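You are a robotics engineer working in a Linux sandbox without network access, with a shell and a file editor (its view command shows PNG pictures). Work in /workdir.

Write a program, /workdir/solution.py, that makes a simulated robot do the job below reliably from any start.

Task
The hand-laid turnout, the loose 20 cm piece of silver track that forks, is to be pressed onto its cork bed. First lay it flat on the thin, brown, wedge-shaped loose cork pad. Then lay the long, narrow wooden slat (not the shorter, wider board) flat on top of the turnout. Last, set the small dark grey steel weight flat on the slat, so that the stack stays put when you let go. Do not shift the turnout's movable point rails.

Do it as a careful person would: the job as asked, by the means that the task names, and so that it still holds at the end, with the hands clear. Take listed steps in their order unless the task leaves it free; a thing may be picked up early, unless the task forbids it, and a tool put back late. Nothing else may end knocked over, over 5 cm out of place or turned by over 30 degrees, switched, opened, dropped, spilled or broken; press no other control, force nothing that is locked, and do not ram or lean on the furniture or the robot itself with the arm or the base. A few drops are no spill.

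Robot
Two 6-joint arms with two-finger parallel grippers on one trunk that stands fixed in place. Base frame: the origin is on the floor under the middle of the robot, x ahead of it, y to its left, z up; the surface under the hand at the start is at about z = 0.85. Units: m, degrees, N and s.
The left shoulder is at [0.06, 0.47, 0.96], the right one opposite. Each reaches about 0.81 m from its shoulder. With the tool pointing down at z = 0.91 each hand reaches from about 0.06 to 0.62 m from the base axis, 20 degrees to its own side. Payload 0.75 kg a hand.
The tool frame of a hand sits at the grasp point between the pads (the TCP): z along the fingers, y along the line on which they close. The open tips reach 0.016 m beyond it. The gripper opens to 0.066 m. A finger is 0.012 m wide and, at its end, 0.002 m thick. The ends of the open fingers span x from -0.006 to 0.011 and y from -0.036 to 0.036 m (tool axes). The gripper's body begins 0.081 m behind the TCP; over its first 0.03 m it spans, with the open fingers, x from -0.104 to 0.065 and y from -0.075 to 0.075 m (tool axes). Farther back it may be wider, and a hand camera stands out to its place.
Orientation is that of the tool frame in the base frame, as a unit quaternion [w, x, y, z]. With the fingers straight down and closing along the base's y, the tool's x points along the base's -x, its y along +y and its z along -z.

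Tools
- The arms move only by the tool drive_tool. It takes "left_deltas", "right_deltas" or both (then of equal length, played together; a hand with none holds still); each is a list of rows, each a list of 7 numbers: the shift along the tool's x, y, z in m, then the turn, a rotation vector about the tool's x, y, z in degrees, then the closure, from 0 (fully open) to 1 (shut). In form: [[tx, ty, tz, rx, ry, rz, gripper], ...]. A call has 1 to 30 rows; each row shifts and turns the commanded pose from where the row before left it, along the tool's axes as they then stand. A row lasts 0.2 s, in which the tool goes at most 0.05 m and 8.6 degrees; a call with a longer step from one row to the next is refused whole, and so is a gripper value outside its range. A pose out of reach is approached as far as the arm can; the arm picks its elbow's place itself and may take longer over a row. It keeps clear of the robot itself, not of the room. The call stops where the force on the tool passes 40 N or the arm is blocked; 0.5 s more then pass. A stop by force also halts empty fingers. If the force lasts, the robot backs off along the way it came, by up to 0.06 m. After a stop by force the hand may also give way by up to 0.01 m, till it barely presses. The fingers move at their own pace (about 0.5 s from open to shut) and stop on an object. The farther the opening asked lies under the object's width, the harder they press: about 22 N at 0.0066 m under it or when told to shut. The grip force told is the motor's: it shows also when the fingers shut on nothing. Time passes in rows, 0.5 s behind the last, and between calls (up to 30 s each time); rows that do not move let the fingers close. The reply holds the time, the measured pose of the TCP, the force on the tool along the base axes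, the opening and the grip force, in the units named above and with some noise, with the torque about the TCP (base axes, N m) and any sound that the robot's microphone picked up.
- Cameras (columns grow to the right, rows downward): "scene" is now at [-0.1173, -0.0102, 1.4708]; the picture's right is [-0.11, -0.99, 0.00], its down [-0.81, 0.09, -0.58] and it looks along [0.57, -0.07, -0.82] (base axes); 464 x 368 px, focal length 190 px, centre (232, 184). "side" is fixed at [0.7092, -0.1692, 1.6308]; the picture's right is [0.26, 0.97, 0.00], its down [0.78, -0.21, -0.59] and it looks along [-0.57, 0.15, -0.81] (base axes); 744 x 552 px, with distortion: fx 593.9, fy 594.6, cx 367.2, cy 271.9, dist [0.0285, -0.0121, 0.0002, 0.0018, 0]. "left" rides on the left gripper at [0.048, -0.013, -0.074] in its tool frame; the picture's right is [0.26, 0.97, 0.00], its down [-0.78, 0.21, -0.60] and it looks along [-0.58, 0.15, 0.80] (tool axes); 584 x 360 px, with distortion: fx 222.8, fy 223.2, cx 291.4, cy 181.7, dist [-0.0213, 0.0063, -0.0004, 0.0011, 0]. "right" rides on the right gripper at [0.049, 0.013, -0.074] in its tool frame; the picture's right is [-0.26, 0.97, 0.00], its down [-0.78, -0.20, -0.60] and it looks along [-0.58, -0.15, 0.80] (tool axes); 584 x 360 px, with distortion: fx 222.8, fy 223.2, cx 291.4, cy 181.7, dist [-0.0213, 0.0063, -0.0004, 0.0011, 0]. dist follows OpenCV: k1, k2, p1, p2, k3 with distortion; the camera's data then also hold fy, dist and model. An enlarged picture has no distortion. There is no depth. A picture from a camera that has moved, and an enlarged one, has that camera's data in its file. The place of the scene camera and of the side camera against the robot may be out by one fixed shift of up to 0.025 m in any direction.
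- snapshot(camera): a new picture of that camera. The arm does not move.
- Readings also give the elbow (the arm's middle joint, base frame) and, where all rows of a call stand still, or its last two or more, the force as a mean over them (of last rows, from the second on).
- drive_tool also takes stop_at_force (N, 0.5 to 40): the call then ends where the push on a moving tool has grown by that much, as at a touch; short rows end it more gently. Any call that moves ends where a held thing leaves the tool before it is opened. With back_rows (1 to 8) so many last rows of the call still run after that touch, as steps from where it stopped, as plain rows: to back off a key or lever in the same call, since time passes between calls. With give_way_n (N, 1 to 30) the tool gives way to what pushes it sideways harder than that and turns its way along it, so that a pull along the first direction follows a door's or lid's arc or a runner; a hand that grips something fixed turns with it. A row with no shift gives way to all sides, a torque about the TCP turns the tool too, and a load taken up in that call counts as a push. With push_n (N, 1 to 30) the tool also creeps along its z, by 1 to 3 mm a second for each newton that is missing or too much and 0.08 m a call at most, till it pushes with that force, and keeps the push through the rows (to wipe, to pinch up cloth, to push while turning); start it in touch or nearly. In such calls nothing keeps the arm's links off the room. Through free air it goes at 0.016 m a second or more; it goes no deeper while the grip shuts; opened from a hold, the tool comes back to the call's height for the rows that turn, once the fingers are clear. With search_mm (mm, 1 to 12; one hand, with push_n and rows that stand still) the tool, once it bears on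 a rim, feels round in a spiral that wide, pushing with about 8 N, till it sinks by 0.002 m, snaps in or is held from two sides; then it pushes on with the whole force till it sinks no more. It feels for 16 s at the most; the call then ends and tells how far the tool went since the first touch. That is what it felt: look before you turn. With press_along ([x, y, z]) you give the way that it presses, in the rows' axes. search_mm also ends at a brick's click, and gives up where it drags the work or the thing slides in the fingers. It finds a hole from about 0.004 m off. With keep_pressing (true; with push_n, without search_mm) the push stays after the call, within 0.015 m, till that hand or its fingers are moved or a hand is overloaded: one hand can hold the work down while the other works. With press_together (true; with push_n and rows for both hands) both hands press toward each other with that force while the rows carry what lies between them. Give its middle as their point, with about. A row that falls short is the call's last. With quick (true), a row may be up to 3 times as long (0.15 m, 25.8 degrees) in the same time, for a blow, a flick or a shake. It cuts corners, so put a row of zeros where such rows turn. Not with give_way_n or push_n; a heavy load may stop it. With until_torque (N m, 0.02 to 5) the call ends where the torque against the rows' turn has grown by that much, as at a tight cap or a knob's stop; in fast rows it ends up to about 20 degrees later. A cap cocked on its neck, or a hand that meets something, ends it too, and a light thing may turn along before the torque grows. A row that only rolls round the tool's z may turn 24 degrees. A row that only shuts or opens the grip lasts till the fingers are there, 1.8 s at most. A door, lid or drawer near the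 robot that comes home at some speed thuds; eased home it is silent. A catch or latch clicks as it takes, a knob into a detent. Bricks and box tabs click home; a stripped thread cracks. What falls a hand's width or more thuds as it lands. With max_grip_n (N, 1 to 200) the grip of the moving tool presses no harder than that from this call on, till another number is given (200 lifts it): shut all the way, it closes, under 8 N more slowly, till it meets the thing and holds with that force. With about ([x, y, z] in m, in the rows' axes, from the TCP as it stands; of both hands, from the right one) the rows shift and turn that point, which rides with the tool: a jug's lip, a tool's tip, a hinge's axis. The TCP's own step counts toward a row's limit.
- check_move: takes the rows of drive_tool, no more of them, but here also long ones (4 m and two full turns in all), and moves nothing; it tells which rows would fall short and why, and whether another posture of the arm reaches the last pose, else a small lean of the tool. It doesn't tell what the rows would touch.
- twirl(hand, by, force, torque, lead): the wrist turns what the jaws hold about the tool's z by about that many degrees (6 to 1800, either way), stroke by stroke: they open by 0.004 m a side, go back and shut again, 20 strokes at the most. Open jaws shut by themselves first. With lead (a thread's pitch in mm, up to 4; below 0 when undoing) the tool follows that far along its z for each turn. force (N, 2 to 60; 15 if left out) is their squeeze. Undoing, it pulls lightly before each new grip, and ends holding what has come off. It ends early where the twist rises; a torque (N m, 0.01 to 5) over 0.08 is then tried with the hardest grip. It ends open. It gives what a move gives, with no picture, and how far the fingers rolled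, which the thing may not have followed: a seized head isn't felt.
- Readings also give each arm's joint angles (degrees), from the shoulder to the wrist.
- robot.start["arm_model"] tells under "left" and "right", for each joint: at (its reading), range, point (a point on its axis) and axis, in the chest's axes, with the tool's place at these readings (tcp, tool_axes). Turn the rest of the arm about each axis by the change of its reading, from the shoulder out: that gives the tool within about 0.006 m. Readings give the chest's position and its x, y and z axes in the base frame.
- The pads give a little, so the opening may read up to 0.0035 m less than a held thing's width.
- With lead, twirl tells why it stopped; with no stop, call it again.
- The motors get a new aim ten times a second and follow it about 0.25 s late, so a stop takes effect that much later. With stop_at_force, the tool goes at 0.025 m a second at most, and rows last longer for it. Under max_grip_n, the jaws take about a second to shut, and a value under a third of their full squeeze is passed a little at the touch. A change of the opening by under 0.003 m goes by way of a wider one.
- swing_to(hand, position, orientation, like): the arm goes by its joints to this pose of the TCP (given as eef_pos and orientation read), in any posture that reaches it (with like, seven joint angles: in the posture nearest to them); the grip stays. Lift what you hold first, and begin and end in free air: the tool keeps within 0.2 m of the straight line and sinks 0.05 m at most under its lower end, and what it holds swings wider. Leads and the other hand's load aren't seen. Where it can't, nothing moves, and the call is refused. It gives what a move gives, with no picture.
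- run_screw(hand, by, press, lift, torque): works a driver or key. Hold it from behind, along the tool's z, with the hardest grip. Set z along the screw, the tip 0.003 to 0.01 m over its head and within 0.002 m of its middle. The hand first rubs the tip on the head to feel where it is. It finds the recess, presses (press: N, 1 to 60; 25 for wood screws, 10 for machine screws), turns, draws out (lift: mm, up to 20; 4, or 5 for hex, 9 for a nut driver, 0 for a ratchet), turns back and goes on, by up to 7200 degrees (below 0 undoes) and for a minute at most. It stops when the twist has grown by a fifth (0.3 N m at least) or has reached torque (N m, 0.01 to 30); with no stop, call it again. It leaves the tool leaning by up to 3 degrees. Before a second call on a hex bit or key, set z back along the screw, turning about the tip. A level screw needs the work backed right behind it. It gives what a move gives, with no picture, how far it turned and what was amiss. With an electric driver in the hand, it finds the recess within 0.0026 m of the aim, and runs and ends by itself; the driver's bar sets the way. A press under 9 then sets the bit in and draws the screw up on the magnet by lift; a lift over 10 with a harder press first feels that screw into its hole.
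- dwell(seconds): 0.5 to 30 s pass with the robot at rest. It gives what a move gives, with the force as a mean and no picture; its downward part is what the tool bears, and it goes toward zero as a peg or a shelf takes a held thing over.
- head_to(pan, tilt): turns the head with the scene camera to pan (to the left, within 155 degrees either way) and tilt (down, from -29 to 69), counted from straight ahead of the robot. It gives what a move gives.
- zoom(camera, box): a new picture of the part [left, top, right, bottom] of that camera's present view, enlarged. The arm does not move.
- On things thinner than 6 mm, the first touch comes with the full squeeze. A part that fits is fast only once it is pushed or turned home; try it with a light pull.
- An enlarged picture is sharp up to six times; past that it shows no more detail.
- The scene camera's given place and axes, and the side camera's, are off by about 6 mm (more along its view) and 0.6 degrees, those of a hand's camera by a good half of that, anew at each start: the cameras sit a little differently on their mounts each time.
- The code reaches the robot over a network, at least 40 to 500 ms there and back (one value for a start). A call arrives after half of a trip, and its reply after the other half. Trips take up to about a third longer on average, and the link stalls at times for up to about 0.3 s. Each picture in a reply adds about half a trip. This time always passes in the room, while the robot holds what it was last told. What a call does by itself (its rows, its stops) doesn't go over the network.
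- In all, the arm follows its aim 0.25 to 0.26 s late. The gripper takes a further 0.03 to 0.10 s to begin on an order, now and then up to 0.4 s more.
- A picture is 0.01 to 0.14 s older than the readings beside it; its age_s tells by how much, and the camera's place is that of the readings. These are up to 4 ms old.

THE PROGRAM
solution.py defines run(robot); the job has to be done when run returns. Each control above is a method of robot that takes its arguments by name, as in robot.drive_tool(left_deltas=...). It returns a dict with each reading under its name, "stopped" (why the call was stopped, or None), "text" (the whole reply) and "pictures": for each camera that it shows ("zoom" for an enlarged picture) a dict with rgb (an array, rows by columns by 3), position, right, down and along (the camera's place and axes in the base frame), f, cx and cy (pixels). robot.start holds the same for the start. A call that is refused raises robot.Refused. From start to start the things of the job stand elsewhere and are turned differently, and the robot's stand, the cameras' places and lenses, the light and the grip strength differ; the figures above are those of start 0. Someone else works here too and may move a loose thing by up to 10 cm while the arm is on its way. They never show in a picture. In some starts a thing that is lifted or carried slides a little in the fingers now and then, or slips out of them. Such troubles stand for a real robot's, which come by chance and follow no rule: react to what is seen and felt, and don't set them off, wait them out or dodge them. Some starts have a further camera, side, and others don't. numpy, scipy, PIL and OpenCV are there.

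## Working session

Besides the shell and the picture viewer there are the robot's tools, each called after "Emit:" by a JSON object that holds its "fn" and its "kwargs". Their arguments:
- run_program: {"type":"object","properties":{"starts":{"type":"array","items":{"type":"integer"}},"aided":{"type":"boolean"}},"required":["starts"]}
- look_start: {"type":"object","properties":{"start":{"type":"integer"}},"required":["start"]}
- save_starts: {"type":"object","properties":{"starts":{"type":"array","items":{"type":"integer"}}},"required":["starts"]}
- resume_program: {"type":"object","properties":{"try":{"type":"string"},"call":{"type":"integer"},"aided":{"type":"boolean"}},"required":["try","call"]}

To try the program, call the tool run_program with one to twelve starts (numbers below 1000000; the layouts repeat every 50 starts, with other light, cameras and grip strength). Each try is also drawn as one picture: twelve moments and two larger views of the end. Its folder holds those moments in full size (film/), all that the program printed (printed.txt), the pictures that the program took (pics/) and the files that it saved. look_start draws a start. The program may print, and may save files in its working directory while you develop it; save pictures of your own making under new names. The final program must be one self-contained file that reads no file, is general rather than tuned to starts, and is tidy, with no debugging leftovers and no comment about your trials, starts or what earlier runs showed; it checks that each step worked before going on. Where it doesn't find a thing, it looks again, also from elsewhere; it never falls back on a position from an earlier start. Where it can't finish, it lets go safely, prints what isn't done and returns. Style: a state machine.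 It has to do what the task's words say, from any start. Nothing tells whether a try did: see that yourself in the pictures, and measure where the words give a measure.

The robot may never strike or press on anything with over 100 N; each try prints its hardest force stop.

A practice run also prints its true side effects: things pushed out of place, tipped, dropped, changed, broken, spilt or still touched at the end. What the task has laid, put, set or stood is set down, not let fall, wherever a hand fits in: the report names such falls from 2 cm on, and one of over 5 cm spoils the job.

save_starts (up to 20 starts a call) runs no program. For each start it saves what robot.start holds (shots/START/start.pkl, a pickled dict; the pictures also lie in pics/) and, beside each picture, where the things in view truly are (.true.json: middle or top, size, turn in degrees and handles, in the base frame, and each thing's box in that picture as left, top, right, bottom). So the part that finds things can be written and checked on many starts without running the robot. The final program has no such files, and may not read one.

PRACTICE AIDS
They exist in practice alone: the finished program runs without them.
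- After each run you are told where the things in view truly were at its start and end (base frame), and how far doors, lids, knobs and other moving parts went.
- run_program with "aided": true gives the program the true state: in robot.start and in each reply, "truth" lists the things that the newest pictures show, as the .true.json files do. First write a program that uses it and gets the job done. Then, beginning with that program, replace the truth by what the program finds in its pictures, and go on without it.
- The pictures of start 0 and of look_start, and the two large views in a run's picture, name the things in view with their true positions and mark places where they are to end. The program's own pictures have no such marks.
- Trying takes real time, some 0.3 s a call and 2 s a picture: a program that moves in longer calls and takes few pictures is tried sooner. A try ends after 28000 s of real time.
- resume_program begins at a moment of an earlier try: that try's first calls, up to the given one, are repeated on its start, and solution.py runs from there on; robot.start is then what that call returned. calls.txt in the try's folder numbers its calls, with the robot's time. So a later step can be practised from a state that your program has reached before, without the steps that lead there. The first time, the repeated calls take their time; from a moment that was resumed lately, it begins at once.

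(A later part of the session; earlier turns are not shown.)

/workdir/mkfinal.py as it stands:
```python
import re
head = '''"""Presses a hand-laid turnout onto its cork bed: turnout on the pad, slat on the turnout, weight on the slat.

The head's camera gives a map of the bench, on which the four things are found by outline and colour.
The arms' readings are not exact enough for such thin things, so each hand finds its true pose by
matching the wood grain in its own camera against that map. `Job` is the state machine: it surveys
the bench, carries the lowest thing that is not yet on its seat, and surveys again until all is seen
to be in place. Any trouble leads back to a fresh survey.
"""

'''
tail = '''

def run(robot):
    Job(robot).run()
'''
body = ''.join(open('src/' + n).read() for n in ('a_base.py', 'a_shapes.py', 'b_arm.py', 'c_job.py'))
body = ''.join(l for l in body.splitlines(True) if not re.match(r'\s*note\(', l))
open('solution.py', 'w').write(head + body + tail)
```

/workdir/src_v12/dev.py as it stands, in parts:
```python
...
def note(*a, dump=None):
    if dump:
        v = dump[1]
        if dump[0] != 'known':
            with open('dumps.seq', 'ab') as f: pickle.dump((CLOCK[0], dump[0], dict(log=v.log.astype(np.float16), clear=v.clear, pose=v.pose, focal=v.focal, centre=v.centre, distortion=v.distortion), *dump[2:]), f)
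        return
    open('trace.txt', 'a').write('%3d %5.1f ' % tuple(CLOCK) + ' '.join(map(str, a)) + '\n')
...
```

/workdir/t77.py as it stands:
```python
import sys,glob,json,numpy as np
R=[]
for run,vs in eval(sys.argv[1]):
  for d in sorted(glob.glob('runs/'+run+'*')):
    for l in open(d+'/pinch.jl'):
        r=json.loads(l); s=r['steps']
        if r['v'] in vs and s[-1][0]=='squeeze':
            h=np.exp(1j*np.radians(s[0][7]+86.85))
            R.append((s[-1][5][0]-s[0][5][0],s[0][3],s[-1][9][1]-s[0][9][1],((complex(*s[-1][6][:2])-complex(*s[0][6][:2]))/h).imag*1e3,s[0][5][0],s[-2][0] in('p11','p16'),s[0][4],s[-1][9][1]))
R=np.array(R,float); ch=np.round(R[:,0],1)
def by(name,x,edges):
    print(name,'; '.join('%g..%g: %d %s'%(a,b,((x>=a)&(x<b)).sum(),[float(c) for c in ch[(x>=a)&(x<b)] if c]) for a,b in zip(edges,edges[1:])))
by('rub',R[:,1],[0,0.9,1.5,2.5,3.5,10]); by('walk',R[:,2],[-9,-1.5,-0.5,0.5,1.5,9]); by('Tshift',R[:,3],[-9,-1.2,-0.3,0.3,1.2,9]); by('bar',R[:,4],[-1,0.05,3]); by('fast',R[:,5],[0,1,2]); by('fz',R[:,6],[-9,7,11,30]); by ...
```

Emit:
{"fn": "run_program", "kwargs": {"starts": [31,34,33,39], "aided": true}}

```text
start 31: the program ran to its end; ended at 2131 s after 1581 calls; force stops 0; side effects: none; picture: runs/037_start31/film.png
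truly, at the start (base frame, m): hand-laid turnout middle [0.359, 0.04, 0.851], turned -90.0 degrees; cork turnout pad middle [0.46, -0.151, 0.851], turned -39.0 degrees; wooden slat middle [0.364, 0.158, 0.852], turned -176.0 degrees; steel gluing weight middle [0.348, 0.228, 0.86], turned -99.0 degrees; point blades middle [0.326, 0.048, 0.852], turned to 0.0 degrees (shut 0.0, open 1.0); throw bar middle [0.273, 0.051, 0.851], slid to 0.0 (shut 0.0, open 0.002); sanding block middle [0.535, 0.375, 0.865], turned -86.0 degrees; glue spreader middle [0.61, 0.18, 0.852], turned -90.0 degrees; scrap of sandpaper middle [0.62, 0.126, 0.852]; track cleaning block middle [0.615, 0.38, 0.859], turned -82.0 degrees; needle file middle [0.629, 0.011, 0.851], turned -55.0 degrees; basswood tie board middle [0.522, -0.28, 0.851], turned -90.0 degrees; nippers handle middle [0.724, 0.22, 0.857], turned to -0.0 degrees (shut 0.0, open 56.0); spool of solder middle [0.598, 0.48, 0.866], turned -90.0 degrees; art brush middle [0.39, -0.435, 0.855], turned -2.0 degrees; yellow foam shim middle [0.721, 0.059, 0.851], turned -90.0 degrees
truly, at the end (base frame, m): hand-laid turnout middle [0.414, 0.039, 0.851], turned -117.0 degrees; cork turnout pad middle [0.46, -0.151, 0.851], turned -39.0 degrees; wooden slat middle [0.364, 0.158, 0.852], turned -176.0 degrees; steel gluing weight middle [0.348, 0.228, 0.86], turned -99.0 degrees; tie stain jar lid middle [0.39, -0.51, 0.895], turned -90.0 degrees; art brush middle [0.39, -0.435, 0.855], turned -2.0 degrees; tie stain jar middle [0.39, -0.51, 0.874], turned -90.0 degrees; teaspoon middle [0.29, -0.55, 0.857], turned -85.0 degrees; sanding block middle [0.535, 0.375, 0.865], turned -86.0 degrees; paper cup middle [0.39,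 -0.64, 0.906], turned -90.0 degrees; tumbler middle [0.49, -0.55, 0.896], turned -90.0 degrees; basswood tie board middle [0.522, -0.28, 0.851], turned -90.0 degrees; throw bar middle [0.343, 0.089, 0.851], slid to 0.0007 (shut 0.0, open 0.002); point blades middle [0.388, 0.062, 0.852], turned to 0.5 degrees (shut 0.0, open 1.0); sponge middle [0.59, -0.48, 0.866]; pencil middle [0.515, 0.6, 0.854], turned -87.0 degrees
truly, parts that move: point blades turns from 0 (shut) to 1 (open) degrees: 0 at the start, 0 to 0.5 on the way, 0.5 at the end; throw bar slides from 0 (shut) to 2 (open) mm: 0 at the start, 0 to 0.8 on the way, 0.7 at the end; nippers handle turns from 0 (shut) to 56 (open) degrees: -0 at the start, -0 to -0 on the way, -0 at the end

start 34: the program ran to its end; ended at 2187 s after 1734 calls; force stops 0; side effects: none; picture: runs/037_start34/film.png
truly, at the start (base frame, m): hand-laid turnout middle [0.359, -0.01, 0.851], turned -90.0 degrees; cork turnout pad middle [0.437, -0.171, 0.851], turned -148.0 degrees; wooden slat middle [0.408, 0.171, 0.852], turned 87.0 degrees; steel gluing weight middle [0.342, 0.202, 0.86], turned 166.0 degrees; point blades middle [0.326, -0.002, 0.852], turned to 0.0 degrees (shut 0.0, open 1.0); sanding block middle [0.535, 0.325, 0.865], turned -86.0 degrees; tie stub middle [0.585, 0.124, 0.851], turned -40.0 degrees; glue spreader middle [0.61, 0.13, 0.852], turned -90.0 degrees; basswood tie board middle [0.522, -0.33, 0.851], turned -90.0 degrees; scrap of sandpaper middle [0.62, 0.076, 0.852]; track cleaning block middle [0.615, 0.33, 0.859], turned -82.0 degrees; dried glue flake middle [0.626, -0.066, 0.85], turned -90.0 degrees; needle file middle [0.629, -0.038, 0.851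], turned -55.0 degrees; spool of solder middle [0.598, 0.43, 0.866], turned -90.0 degrees; art brush middle [0.39, -0.485, 0.855], turned -2.0 degrees; nippers handle middle [0.724, 0.17, 0.857], turned to -0.0 degrees (shut 0.0, open 56.0)
truly, at the end (base frame, m): hand-laid turnout middle [0.428, -0.051, 0.851], turned -27.0 degrees; cork turnout pad middle [0.437, -0.171, 0.851], turned -148.0 degrees; wooden slat middle [0.408, 0.171, 0.852], turned 87.0 degrees; steel gluing weight middle [0.342, 0.202, 0.86], turned 166.0 degrees; tie stain jar lid middle [0.39, -0.56, 0.895], turned -90.0 degrees; art brush middle [0.39, -0.485, 0.855], turned -2.0 degrees; tie stain jar middle [0.39, -0.56, 0.874], turned -90.0 degrees; teaspoon middle [0.29, -0.6, 0.857], turned -85.0 degrees; basswood tie board middle [0.522, -0.33, 0.851], turned -90.0 degrees; sanding block middle [0.535, 0.325, 0.865], turned -86.0 degrees; throw bar middle [0.379, -0.122, 0.851], slid to 0.0003 (shut 0.0, open 0.002); tumbler middle [0.49, -0.6, 0.896], turned -90.0 degrees; paper cup middle [0.39, -0.69, 0.906], turned -90.0 degrees; pencil middle [0.515, 0.55, 0.854], turned -87.0 degrees; point blades middle [0.405, -0.077, 0.852], turned to 0.2 degrees (shut 0.0, open 1.0); offcut of ties middle [0.565, 0.51, 0.851], turned -75.0 degrees
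truly, parts that move: point blades turns from 0 (shut) to 1 (open) degrees: 0 at the start, 0 to 0.2 on the way, 0.2 at the end; nippers handle turns from 0 (shut) to 56 (open) degrees: -0 at the start, -0 to -0 on the way, -0 at the end; throw bar slides from 0 (shut) to 2 (open) mm: 0 at the start, 0 to 0.3 on the way, 0.3 at the end

start 33: the program ran to its end; ended at 2504 s after 1661 calls; force stops 0; side effects: none; picture: runs/037_start33/film.png
truly, at the start (base frame, m): hand-laid turnout middle [0.359, -0.01, 0.851], turned -90.0 degrees; cork turnout pad middle [0.405, -0.22, 0.851], turned -25.0 degrees; wooden slat middle [0.498, 0.169, 0.852], turned -73.0 degrees; steel gluing weight middle [0.255, 0.061, 0.86], turned -75.0 degrees; point blades middle [0.326, -0.002, 0.852], turned to 0.0 degrees (shut 0.0, open 1.0); throw bar middle [0.273, 0.002, 0.851], slid to 0.0 (shut 0.0, open 0.002); basswood tie board middle [0.522, -0.33, 0.851], turned -90.0 degrees; needle file middle [0.629, -0.038, 0.851], turned -55.0 degrees; scrap of sandpaper middle [0.62, 0.076, 0.852]; sanding block middle [0.535, 0.325, 0.865], turned -86.0 degrees; glue spreader middle [0.61, 0.13, 0.852], turned -90.0 degrees; art brush middle [0.39, -0.485, 0.855], turned -2.0 degrees; white styrene chip middle [0.712, -0.003, 0.851], turned -90.0 degrees; black plastic chip middle [0.727, -0.048, 0.851], turned -90.0 degrees; yellow foam shim middle [0.721, 0.009, 0.851], turned -90.0 degrees; bent tie offcut middle [0.739, -0.028, 0.851], turned -90.0 degrees
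truly, at the end (base frame, m): hand-laid turnout middle [0.405, 0.097, 0.851], turned 2.0 degrees; cork turnout pad middle [0.405, -0.22, 0.851], turned -25.0 degrees; wooden slat middle [0.498, 0.169, 0.852], turned -73.0 degrees; steel gluing weight middle [0.255, 0.061, 0.86], turned -75.0 degrees; tie stain jar lid middle [0.39, -0.56, 0.895], turned -90.0 degrees; art brush middle [0.39, -0.485, 0.855], turned -2.0 degrees; tie stain jar middle [0.39, -0.56, 0.874], turned -90.0 degrees; teaspoon middle [0.29, -0.6, 0.857], turned -85.0 degrees; sanding block middle [0.535, 0.325, 0.865], turned -86.0 degrees; basswood tie board middle [0.522, -0.33, 0.851], turned -90.0 degrees; tumbler middle [0.49, -0.6, 0.896], turned -90.0 degrees; paper cup middle [0.39, -0.69, 0.906], turned -90.0 degrees; pencil middle [0.515, 0.55, 0.854], turned -87.0 degrees; point blades middle [0.398, 0.064, 0.852], turned to 0.4 degrees (shut 0.0, open 1.0); spool of solder middle [0.598, 0.43, 0.866], turned -90.0 degrees; track cleaning block middle [0.615, 0.33, 0.859], turned -82.0 degrees
truly, parts that move: point blades turns from 0 (shut) to 1 (open) degrees: 0 at the start, 0 to 0.5 on the way, 0.4 at the end; throw bar slides from 0 (shut) to 2 (open) mm: 0 at the start, 0 to 0.8 on the way, 0.7 at the end; nippers handle turns from 0 (shut) to 56 (open) degrees: -0 at the start, -0 to -0 on the way, -0 at the end

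start 39: the program ran to its end; ended at 2357 s after 1545 calls; force stops 0; side effects: none; picture: runs/037_start39/film.png
truly, at the start (base frame, m): hand-laid turnout middle [0.409, -0.06, 0.851], turned -90.0 degrees; cork turnout pad middle [0.452, -0.28, 0.851], turned -57.0 degrees; wooden slat middle [0.479, 0.061, 0.852], turned -2.0 degrees; steel gluing weight middle [0.343, 0.039, 0.86], turned 87.0 degrees; throw bar middle [0.323, -0.048, 0.851], slid to 0.0 (shut 0.0, open 0.002); point blades middle [0.376, -0.052, 0.852], turned to 0.0 degrees (shut 0.0, open 1.0); basswood tie board middle [0.572, -0.38, 0.851], turned -90.0 degrees; sanding block middle [0.585, 0.275, 0.865], turned -86.0 degrees; glue spreader middle [0.66, 0.08, 0.852], turned -90.0 degrees; art brush middle [0.44, -0.535, 0.855], turned -2.0 degrees; scrap of sandpaper middle [0.67, 0.026, 0.852]; dried glue flake middle [0.676, -0.116, 0.85], turned -90.0 degrees; needle file middle [0.679, -0.088, 0.851], turned -55.0 degrees; tie stain jar lid middle [0.44, -0.61, 0.895], turned -90.0 degrees; track cleaning block middle [0.665, 0.28, 0.859], turned -82.0 degrees; tie stain jar middle [0.44, -0.61, 0.874], turned -90.0 degrees
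truly, at the end (base frame, m): hand-laid turnout middle [0.497, -0.078, 0.851], turned -27.0 degrees; cork turnout pad middle [0.452, -0.28, 0.851], turned -57.0 degrees; wooden slat middle [0.479, 0.061, 0.852], turned -2.0 degrees; steel gluing weight middle [0.343, 0.039, 0.86], turned 87.0 degrees; art brush middle [0.44, -0.535, 0.855], turned -2.0 degrees; tie stain jar lid middle [0.44, -0.61, 0.895], turned -90.0 degrees; tie stain jar middle [0.44, -0.61, 0.874], turned -90.0 degrees; throw bar middle [0.448, -0.149, 0.851], slid to 0.0 (shut 0.0, open 0.002); teaspoon middle [0.34, -0.65, 0.857], turned -85.0 degrees; basswood tie board middle [0.572, -0.38, 0.851], turned -90.0 degrees; sanding block middle [0.585, 0.275, 0.865], turned -86.0 degrees; pencil middle [0.565, 0.5, 0.854], turned -87.0 degrees; point blades middle [0.475, -0.104, 0.852], turned to 0.0 degrees (shut 0.0, open 1.0)
truly, parts that move: throw bar slides from 0 (shut) to 2 (open) mm: 0 at the start, 0 to 0 on the way, 0 at the end; point blades turns from 0 (shut) to 1 (open) degrees: 0 at the start, 0 to 0 on the way, 0 at the end; nippers handle turns from 0 (shut) to 56 (open) degrees: -0 at the start, -0 to -0 on the way, -0 at the end
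```

```bash
cd /workdir; cp final_v12.py solution.py; R=$(ls runs | tail -1 | cut -c1-3); echo $R; python3 t76.py $R 0.15; python3 t77.py "[('$R',(0,))]" | grep -E "^(bar|fast|Tshift)"
```

```text
037
0 355 missed 1 changes [0.1, 0.4, 0.1, 0.1, -0.3, -0.1, 0.1, 0.3, -0.2, 0.1, 0.2, -0.1, 0.1, 0.1, 0.2, 0.2, 0.2, -0.1, -0.1, 0.1, 0.1, 0.1, 0.1] dz 0.03 0.14 max 0.81 [('p7_0', 328), ('p7_1', 21), ('p7_2', 4), ('touch', 1), ('p7_3', 1)] dur 4.0
31:14 v 0 l 0 pre 0.0 | f1.9 fz12 b0.1 y0.6 z-0.4 | p7_1 2.4s 19.2/6 b0.5 y1.1 z-0.1
31:43 v 0 l 0 pre 0.0 | f1.7 fz12 b0.7 y-0.4 z0.1 | p7_0 4.4s 19.0/6 b0.4 y-1.7 z-0.0
31:56 v 0 l 0 pre 0.0 | f5.2 fz14 b0.4 y-1.2 z-0.1 | p7_1 2.4s 19.2/5 b0.7 y0.8 z0.2
31:59 v 0 l 0 pre 0.0 | f0.4 fz11 b0.7 y1.3 z0.4 | p7_0 3.5s 19.2/5 b0.5 y-1.0 z0.3
31:85 v 0 l 0 pre 0.0 | f1.2 fz1 b0.6 y0.8 z0.2 | p7_0 1.5s 19.3/5 b0.8 y0.5 z0.2
33:77 v 0 l 180 pre 0.0 | f3.8 fz12 b0.2 y0.4 z-0.3 | p7_0 4.5s 19.3/6 b0.4 y1.0 z-0.6
33:79 v 0 l 180 pre 0.0 | f1.1 fz8 b0.4 y0.7 z-0.9 | p7_0 1.9s 18.9/5 b0.6 y0.8 z-0.9
33:82 v 0 l 180 pre 0.0 | f0.0 fz12 b0.6 y1.5 z-0.1 | p7_0 2.5s 18.9/4 b0.8 y1.5 z-0.2
Tshift -9..-1.2: 31 [-0.3, 0.1, -0.1]; -1.2..-0.3: 57 [0.1]; -0.3..0.3: 112 [0.1, 0.1, -0.2, 0.1]; 0.3..1.2: 78 [0.3, 0.1, 0.2, 0.1, 0.1]; 1.2..9: 76 [0.4, 0.1, -0.1, 0.1, 0.2, -0.1, 0.2, 0.2, -0.1, 0.1]
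bar -1..0.05: 177 [0.1, 0.1, 0.1]; 0.05..3: 177 [0.4, 0.1, 0.1, -0.3, -0.1, 0.1, 0.3, -0.2, 0.1, 0.2, -0.1, 0.1, 0.2, 0.2, 0.2, -0.1, -0.1, 0.1, 0.1, 0.1]
fast 0..1: 354 [0.1, 0.4, 0.1, 0.1, -0.3, -0.1, 0.1, 0.3, -0.2, 0.1, 0.2, -0.1, 0.1, 0.1, 0.2, 0.2, 0.2, -0.1, -0.1, 0.1, 0.1, 0.1, 0.1]; 1..2: 0 []
```

```bash
cd /workdir; python3 mkfinal.py; python3 -m py_compile solution.py; cp -r src src_v13; cp solution.py final_v13.py; diff final_v12.py final_v13.py; grep -c "note(\|truth\|pickle" solution.py; awk 'length>120' solution.py | wc -l
```

```text
789,791c789,792
<     def rest(self):
<         """Takes the lead out of the joints' commands, so that the hand does not creep on."""
<         self._drive([self.joints - self._load(self.hand) * self.lag.mean(0)])
---
>     def rest(self, share=1.0):
>         """Takes a share of the lead out of the joints' commands, so that the hand creeps or presses less."""
>         neutral = self.joints - self._load(self.hand) * self.lag.mean(0)
>         self._drive([self.aim + share * (neutral - self.aim)])
827c828
<         for limit in (7, 7, 11, 16):
---
>         for limit in (7, 7, 7, 7, 7, 11, 16):
830a832,833
>             if self.grip_force > 3:     # the fingertips stick on the bench
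>                 self.rest(0.12)
0
0
```

Emit:
{"fn": "run_program", "kwargs": {"starts": [805,809,816,822,828,834], "aided": false}}

```text
start 805: the program ran to its end; ended at 325 s after 181 calls; force stops 0; side effects: none; picture: runs/038_start805/film.png
truly, at the start (base frame, m): hand-laid turnout middle [0.359, -0.06, 0.851], turned -90.0 degrees; cork turnout pad middle [0.366, -0.191, 0.851], turned -11.0 degrees; wooden slat middle [0.395, 0.201, 0.852], turned 123.0 degrees; steel gluing weight middle [0.288, 0.06, 0.86], turned 4.0 degrees; point blades middle [0.326, -0.052, 0.852], turned to 0.0 degrees (shut 0.0, open 1.0); throw bar middle [0.273, -0.048, 0.851], slid to 0.0 (shut 0.0, open 0.002); sanding block middle [0.535, 0.275, 0.865], turned -86.0 degrees; tie stub middle [0.585, 0.074, 0.851], turned -40.0 degrees; glue spreader middle [0.61, 0.08, 0.852], turned -90.0 degrees; scrap of sandpaper middle [0.62, 0.026, 0.852]; needle file middle [0.629, -0.088, 0.851], turned -55.0 degrees; basswood tie board middle [0.522, -0.38, 0.851], turned -90.0 degrees; track cleaning block middle [0.615, 0.28, 0.859], turned -82.0 degrees; spool of solder middle [0.598, 0.38, 0.866], turned -90.0 degrees; nippers handle middle [0.724, 0.12, 0.857], turned to -0.0 degrees (shut 0.0, open 56.0); art brush middle [0.39, -0.535, 0.855], turned -2.0 degrees
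truly, at the end (base frame, m): hand-laid turnout middle [0.365, -0.202, 0.854], turned -93.0 degrees; cork turnout pad middle [0.365, -0.192, 0.851], turned -11.0 degrees; wooden slat middle [0.364, -0.195, 0.858], turned -7.0 degrees; steel gluing weight middle [0.366, -0.195, 0.87], turned -7.0 degrees; throw bar middle [0.281, -0.186, 0.854], slid to 0.0 (shut 0.0, open 0.002); point blades middle [0.333, -0.192, 0.855], turned to 0.0 degrees (shut 0.0, open 1.0); art brush middle [0.39, -0.535, 0.855], turned -2.0 degrees; tie stain jar lid middle [0.39, -0.61, 0.895], turned -90.0 degrees; basswood tie board middle [0.522, -0.38, 0.851], turned -90.0 degrees; tie stain jar middle [0.39, -0.61, 0.874], turned -90.0 degrees; sanding block middle [0.535, 0.275, 0.865], turned -86.0 degrees; pencil middle [0.515, 0.5, 0.854], turned -87.0 degrees; teaspoon middle [0.29, -0.65, 0.857], turned -85.0 degrees; offcut of ties middle [0.565, 0.46, 0.851], turned -75.0 degrees; spool of solder middle [0.598, 0.38, 0.866], turned -90.0 degrees; tumbler middle [0.49, -0.65, 0.896], turned -90.0 degrees
truly, parts that move: point blades turns from 0 (shut) to 1 (open) degrees: 0 at the start, 0 to 0 on the way, 0 at the end; throw bar slides from 0 (shut) to 2 (open) mm: 0 at the start, 0 to 0 on the way, 0 at the end; nippers handle turns from 0 (shut) to 56 (open) degrees: -0 at the start, -0 to -0 on the way, -0 at the end
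approach: the turnout is not where it was
Done: turnout on the cork pad, slat on the turnout, weight on the slat.

start 809: the program ran to its end; ended at 234 s after 176 calls; force stops 0; side effects: none; picture: runs/038_start809/film.png
truly, at the start (base frame, m): hand-laid turnout middle [0.359, -0.06, 0.851], turned -90.0 degrees; cork turnout pad middle [0.437, -0.16, 0.851], turned 76.0 degrees; wooden slat middle [0.427, 0.237, 0.852], turned -102.0 degrees; steel gluing weight middle [0.3, 0.151, 0.86], turned 91.0 degrees; point blades middle [0.326, -0.052, 0.852], turned to 0.0 degrees (shut 0.0, open 1.0); throw bar middle [0.273, -0.048, 0.851], slid to 0.0 (shut 0.0, open 0.002); sanding block middle [0.535, 0.275, 0.865], turned -86.0 degrees; track cleaning block middle [0.615, 0.28, 0.859], turned -82.0 degrees; glue spreader middle [0.61, 0.08, 0.852], turned -90.0 degrees; needle file middle [0.629, -0.088, 0.851], turned -55.0 degrees; spool of solder middle [0.598, 0.38, 0.866], turned -90.0 degrees; scrap of sandpaper middle [0.62, 0.026, 0.852]; basswood tie board middle [0.522, -0.38, 0.851], turned -90.0 degrees; pencil middle [0.515, 0.5, 0.854], turned -87.0 degrees; nippers handle middle [0.724, 0.12, 0.857], turned to -0.0 degrees (shut 0.0, open 56.0); white styrene chip middle [0.712, -0.053, 0.851], turned -90.0 degrees
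truly, at the end (base frame, m): hand-laid turnout middle [0.447, -0.159, 0.854], turned -7.0 degrees; cork turnout pad middle [0.437, -0.16, 0.851], turned 76.0 degrees; wooden slat middle [0.44, -0.162, 0.858], turned -100.0 degrees; steel gluing weight middle [0.44, -0.161, 0.87], turned 80.0 degrees; throw bar middle [0.426, -0.243, 0.854], slid to 0.0 (shut 0.0, open 0.002); art brush middle [0.39, -0.535, 0.855], turned -2.0 degrees; tie stain jar lid middle [0.39, -0.61, 0.895], turned -90.0 degrees; point blades middle [0.435, -0.191, 0.855], turned to 0.0 degrees (shut 0.0, open 1.0); tie stain jar middle [0.39, -0.61, 0.874], turned -90.0 degrees; basswood tie board middle [0.522, -0.38, 0.851], turned -90.0 degrees; sanding block middle [0.535, 0.275, 0.865], turned -86.0 degrees; pencil middle [0.515, 0.5, 0.854], turned -87.0 degrees; teaspoon middle [0.29, -0.65, 0.857], turned -85.0 degrees; spool of solder middle [0.598, 0.38, 0.866], turned -90.0 degrees; tumbler middle [0.49, -0.65, 0.896], turned -90.0 degrees; paper cup middle [0.39, -0.74, 0.906], turned -90.0 degrees
truly, parts that move: point blades turns from 0 (shut) to 1 (open) degrees: 0 at the start, 0 to 0 on the way, 0 at the end; throw bar slides from 0 (shut) to 2 (open) mm: 0 at the start, 0 to 0 on the way, 0 at the end; nippers handle turns from 0 (shut) to 56 (open) degrees: -0 at the start, -0 to -0 on the way, -0 at the end
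approach: the turnout is not where it was
Done: turnout on the cork pad, slat on the turnout, weight on the slat.

start 816: the program ran to its end; ended at 287 s after 206 calls; force stops 0; side effects: none; picture: runs/038_start816/film.png
truly, at the start (base frame, m): hand-laid turnout middle [0.409, 0.04, 0.851], turned -90.0 degrees; cork turnout pad middle [0.366, -0.172, 0.851], turned 40.0 degrees; wooden slat middle [0.462, 0.261, 0.852], turned -163.0 degrees; steel gluing weight middle [0.486, 0.162, 0.86], turned -79.0 degrees; point blades middle [0.376, 0.048, 0.852], turned to 0.0 degrees (shut 0.0, open 1.0); throw bar middle [0.323, 0.052, 0.851], slid to 0.0 (shut 0.0, open 0.002); basswood tie board middle [0.572, -0.28, 0.851], turned -90.0 degrees; art brush middle [0.44, -0.435, 0.855], turned -2.0 degrees; dried glue flake middle [0.676, -0.016, 0.85], turned -90.0 degrees; needle file middle [0.679, 0.012, 0.851], turned -55.0 degrees; tie stub middle [0.635, 0.174, 0.851], turned -40.0 degrees; sanding block middle [0.585, 0.375, 0.865], turned -86.0 degrees; glue spreader middle [0.66, 0.18, 0.852], turned -90.0 degrees; tie stain jar lid middle [0.44, -0.51, 0.895], turned -90.0 degrees; scrap of sandpaper middle [0.67, 0.126, 0.852]; tie stain jar middle [0.44, -0.51, 0.874], turned -90.0 degrees
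truly, at the end (base frame, m): hand-laid turnout middle [0.376, -0.177, 0.854], turned -43.0 degrees; cork turnout pad middle [0.365, -0.172, 0.851], turned 40.0 degrees; wooden slat middle [0.369, -0.175, 0.858], turned 44.0 degrees; steel gluing weight middle [0.369, -0.175, 0.87], turned -136.0 degrees; tie stain jar lid middle [0.44, -0.51, 0.895], turned -90.0 degrees; point blades middle [0.348, -0.195, 0.855], turned to 0.0 degrees (shut 0.0, open 1.0); art brush middle [0.44, -0.435, 0.855], turned -2.0 degrees; tie stain jar middle [0.44, -0.51, 0.874], turned -90.0 degrees; teaspoon middle [0.34, -0.55, 0.857], turned -85.0 degrees; paper cup middle [0.44, -0.64, 0.906], turned -90.0 degrees; tumbler middle [0.54, -0.55, 0.896], turned -90.0 degrees; basswood tie board middle [0.572, -0.28, 0.851], turned -90.0 degrees; sanding block middle [0.585, 0.375, 0.865], turned -86.0 degrees
truly, parts that move: point blades turns from 0 (shut) to 1 (open) degrees: 0 at the start, 0 to 0 on the way, 0 at the end; throw bar slides from 0 (shut) to 2 (open) mm: 0 at the start, 0 to 0 on the way, 0 at the end; nippers handle turns from 0 (shut) to 56 (open) degrees: -0 at the start, -0 to -0 on the way, -0 at the end
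Done: turnout on the cork pad, slat on the turnout, weight on the slat.

start 822: the program ran to its end; ended at 208 s after 146 calls; force stops 0; side effects: none; picture: runs/038_start822/film.png
truly, at the start (base frame, m): hand-laid turnout middle [0.309, 0.04, 0.851], turned -90.0 degrees; cork turnout pad middle [0.27, -0.063, 0.851], turned -134.0 degrees; wooden slat middle [0.352, 0.28, 0.852], turned 81.0 degrees; steel gluing weight middle [0.386, 0.107, 0.86], turned -16.0 degrees; point blades middle [0.276, 0.048, 0.852], turned to 0.0 degrees (shut 0.0, open 1.0); throw bar middle [0.223, 0.051, 0.851], slid to 0.0 (shut 0.0, open 0.002); dried glue flake middle [0.576, -0.016, 0.85], turned -90.0 degrees; needle file middle [0.579, 0.011, 0.851], turned -55.0 degrees; basswood tie board middle [0.472, -0.28, 0.851], turned -90.0 degrees; scrap of sandpaper middle [0.57, 0.126, 0.852]; glue spreader middle [0.56, 0.18, 0.852], turned -90.0 degrees; white styrene chip middle [0.662, 0.047, 0.851], turned -90.0 degrees; black plastic chip middle [0.677, 0.002, 0.851], turned -90.0 degrees; sanding block middle [0.485, 0.375, 0.865], turned -86.0 degrees; yellow foam shim middle [0.671, 0.059, 0.851], turned -90.0 degrees; art brush middle [0.34, -0.435, 0.855], turned -2.0 degrees
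truly, at the end (base frame, m): hand-laid turnout middle [0.26, -0.058, 0.854], turned 144.0 degrees; cork turnout pad middle [0.269, -0.062, 0.851], turned -133.0 degrees; wooden slat middle [0.266, -0.059, 0.858], turned 51.0 degrees; steel gluing weight middle [0.265, -0.056, 0.87], turned -130.0 degrees; tie stain jar lid middle [0.34, -0.51, 0.895], turned -90.0 degrees; art brush middle [0.34, -0.435, 0.855], turned -2.0 degrees; tie stain jar middle [0.34, -0.51, 0.874], turned -90.0 degrees; teaspoon middle [0.24, -0.55, 0.857], turned -85.0 degrees; sanding block middle [0.485, 0.375, 0.865], turned -86.0 degrees; tumbler middle [0.44, -0.55, 0.896], turned -90.0 degrees; basswood tie board middle [0.472, -0.28, 0.851], turned -90.0 degrees; paper cup middle [0.34, -0.64, 0.906], turned -90.0 degrees; sponge middle [0.54, -0.48, 0.866]; track cleaning block middle [0.565, 0.38, 0.859], turned -82.0 degrees; spool of solder middle [0.548, 0.48, 0.866], turned -90.0 degrees; pencil middle [0.465, 0.6, 0.854], turned -87.0 degrees
truly, parts that move: point blades turns from 0 (shut) to 1 (open) degrees: 0 at the start, 0 to 0 on the way, 0 at the end; throw bar slides from 0 (shut) to 2 (open) mm: 0 at the start, 0 to 0 on the way, 0 at the end; nippers handle turns from 0 (shut) to 56 (open) degrees: -0 at the start, -0 to -0 on the way, -0 at the end
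transport: left arm: stopped in row 20 (left hand): the held thing left the tool; the commanded pose is now the measured one
grasp: the weight has slipped out
Done: turnout on the cork pad, slat on the turnout, weight on the slat.

start 828: the program ran to its end; ended at 253 s after 149 calls; force stops 0; side effects: none; picture: runs/038_start828/film.png
truly, at the start (base frame, m): hand-laid turnout middle [0.359, -0.01, 0.851], turned -90.0 degrees; cork turnout pad middle [0.413, -0.151, 0.851], turned 157.0 degrees; wooden slat middle [0.51, 0.086, 0.852], turned -81.0 degrees; steel gluing weight middle [0.294, 0.045, 0.86], turned 25.0 degrees; point blades middle [0.326, -0.002, 0.852], turned to 0.0 degrees (shut 0.0, open 1.0); throw bar middle [0.273, 0.002, 0.851], slid to 0.0 (shut 0.0, open 0.002); tie stub middle [0.585, 0.124, 0.851], turned -40.0 degrees; sanding block middle [0.535, 0.325, 0.865], turned -86.0 degrees; glue spreader middle [0.61, 0.13, 0.852], turned -90.0 degrees; scrap of sandpaper middle [0.62, 0.076, 0.852]; needle file middle [0.629, -0.038, 0.851], turned -55.0 degrees; track cleaning block middle [0.615, 0.33, 0.859], turned -82.0 degrees; basswood tie board middle [0.522, -0.33, 0.851], turned -90.0 degrees; nippers handle middle [0.724, 0.17, 0.857], turned to -0.0 degrees (shut 0.0, open 56.0); spool of solder middle [0.598, 0.43, 0.866], turned -90.0 degrees; yellow foam shim middle [0.721, 0.009, 0.851], turned -90.0 degrees
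truly, at the end (base frame, m): hand-laid turnout middle [0.412, -0.14, 0.854], turned 74.0 degrees; cork turnout pad middle [0.413, -0.152, 0.851], turned 157.0 degrees; wooden slat middle [0.412, -0.148, 0.858], turned 161.0 degrees; steel gluing weight middle [0.412, -0.149, 0.87], turned -19.0 degrees; tie stain jar lid middle [0.39, -0.56, 0.895], turned -90.0 degrees; art brush middle [0.39, -0.485, 0.855], turned -2.0 degrees; tie stain jar middle [0.39, -0.56, 0.874], turned -90.0 degrees; teaspoon middle [0.29, -0.6, 0.857], turned -85.0 degrees; sanding block middle [0.535, 0.325, 0.865], turned -86.0 degrees; basswood tie board middle [0.522, -0.33, 0.851], turned -90.0 degrees; point blades middle [0.442, -0.157, 0.855], turned to 0.0 degrees (shut 0.0, open 1.0); throw bar middle [0.491, -0.175, 0.854], slid to 0.0 (shut 0.0, open 0.002); tumbler middle [0.49, -0.6, 0.896], turned -90.0 degrees; pencil middle [0.515, 0.55, 0.854], turned -87.0 degrees; paper cup middle [0.39, -0.69, 0.906], turned -90.0 degrees; spool of solder middle [0.598, 0.43, 0.866], turned -90.0 degrees
truly, parts that move: point blades turns from 0 (shut) to 1 (open) degrees: 0 at the start, 0 to 0 on the way, 0 at the end; throw bar slides from 0 (shut) to 2 (open) mm: 0 at the start, 0 to 0 on the way, 0 at the end; nippers handle turns from 0 (shut) to 56 (open) degrees: -0 at the start, -0 to -0 on the way, -0 at the end
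approach: the slat is not where it was
Done: turnout on the cork pad, slat on the turnout, weight on the slat.

start 834: the program ran to its end; ended at 267 s after 172 calls; force stops 0; side effects: none; picture: runs/038_start834/film.png
truly, at the start (base frame, m): hand-laid turnout middle [0.359, -0.01, 0.851], turned -90.0 degrees; cork turnout pad middle [0.437, -0.171, 0.851], turned -148.0 degrees; wooden slat middle [0.408, 0.171, 0.852], turned 87.0 degrees; steel gluing weight middle [0.342, 0.202, 0.86], turned 166.0 degrees; point blades middle [0.326, -0.002, 0.852], turned to 0.0 degrees (shut 0.0, open 1.0); throw bar middle [0.273, 0.001, 0.851], slid to 0.0 (shut 0.0, open 0.002); sanding block middle [0.535, 0.325, 0.865], turned -86.0 degrees; tie stub middle [0.585, 0.124, 0.851], turned -40.0 degrees; basswood tie board middle [0.522, -0.33, 0.851], turned -90.0 degrees; glue spreader middle [0.61, 0.13, 0.852], turned -90.0 degrees; scrap of sandpaper middle [0.62, 0.076, 0.852]; track cleaning block middle [0.615, 0.33, 0.859], turned -82.0 degrees; art brush middle [0.39, -0.485, 0.855], turned -2.0 degrees; needle file middle [0.629, -0.039, 0.851], turned -55.0 degrees; spool of solder middle [0.598, 0.43, 0.866], turned -90.0 degrees; tie stain jar lid middle [0.39, -0.56, 0.895], turned -90.0 degrees
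truly, at the end (base frame, m): hand-laid turnout middle [0.426, -0.167, 0.854], turned 129.0 degrees; cork turnout pad middle [0.437, -0.171, 0.851], turned -148.0 degrees; wooden slat middle [0.432, -0.172, 0.858], turned 36.0 degrees; steel gluing weight middle [0.433, -0.171, 0.87], turned 36.0 degrees; tie stain jar lid middle [0.39, -0.56, 0.895], turned -90.0 degrees; art brush middle [0.39, -0.485, 0.855], turned -2.0 degrees; tie stain jar middle [0.39, -0.56, 0.874], turned -90.0 degrees; teaspoon middle [0.29, -0.6, 0.857], turned -85.0 degrees; basswood tie board middle [0.522, -0.33, 0.851], turned -90.0 degrees; sanding block middle [0.535, 0.325, 0.865], turned -86.0 degrees; point blades middle [0.457, -0.152, 0.855], turned to 0.0 degrees (shut 0.0, open 1.0); tumbler middle [0.49, -0.6, 0.896], turned -90.0 degrees; paper cup middle [0.39, -0.69, 0.906], turned -90.0 degrees; pencil middle [0.515, 0.55, 0.854], turned -87.0 degrees; spool of solder middle [0.598, 0.43, 0.866], turned -90.0 degrees; throw bar middle [0.5, -0.122, 0.854], slid to 0.0 (shut 0.0, open 0.002)
truly, parts that move: point blades turns from 0 (shut) to 1 (open) degrees: 0 at the start, 0 to 0 on the way, 0 at the end; throw bar slides from 0 (shut) to 2 (open) mm: 0 at the start, 0 to 0 on the way, 0 at the end; nippers handle turns from 0 (shut) to 56 (open) degrees: -0 at the start, -0 to -0 on the way, -0 at the end
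Done: turnout on the cork pad, slat on the turnout, weight on the slat.
```

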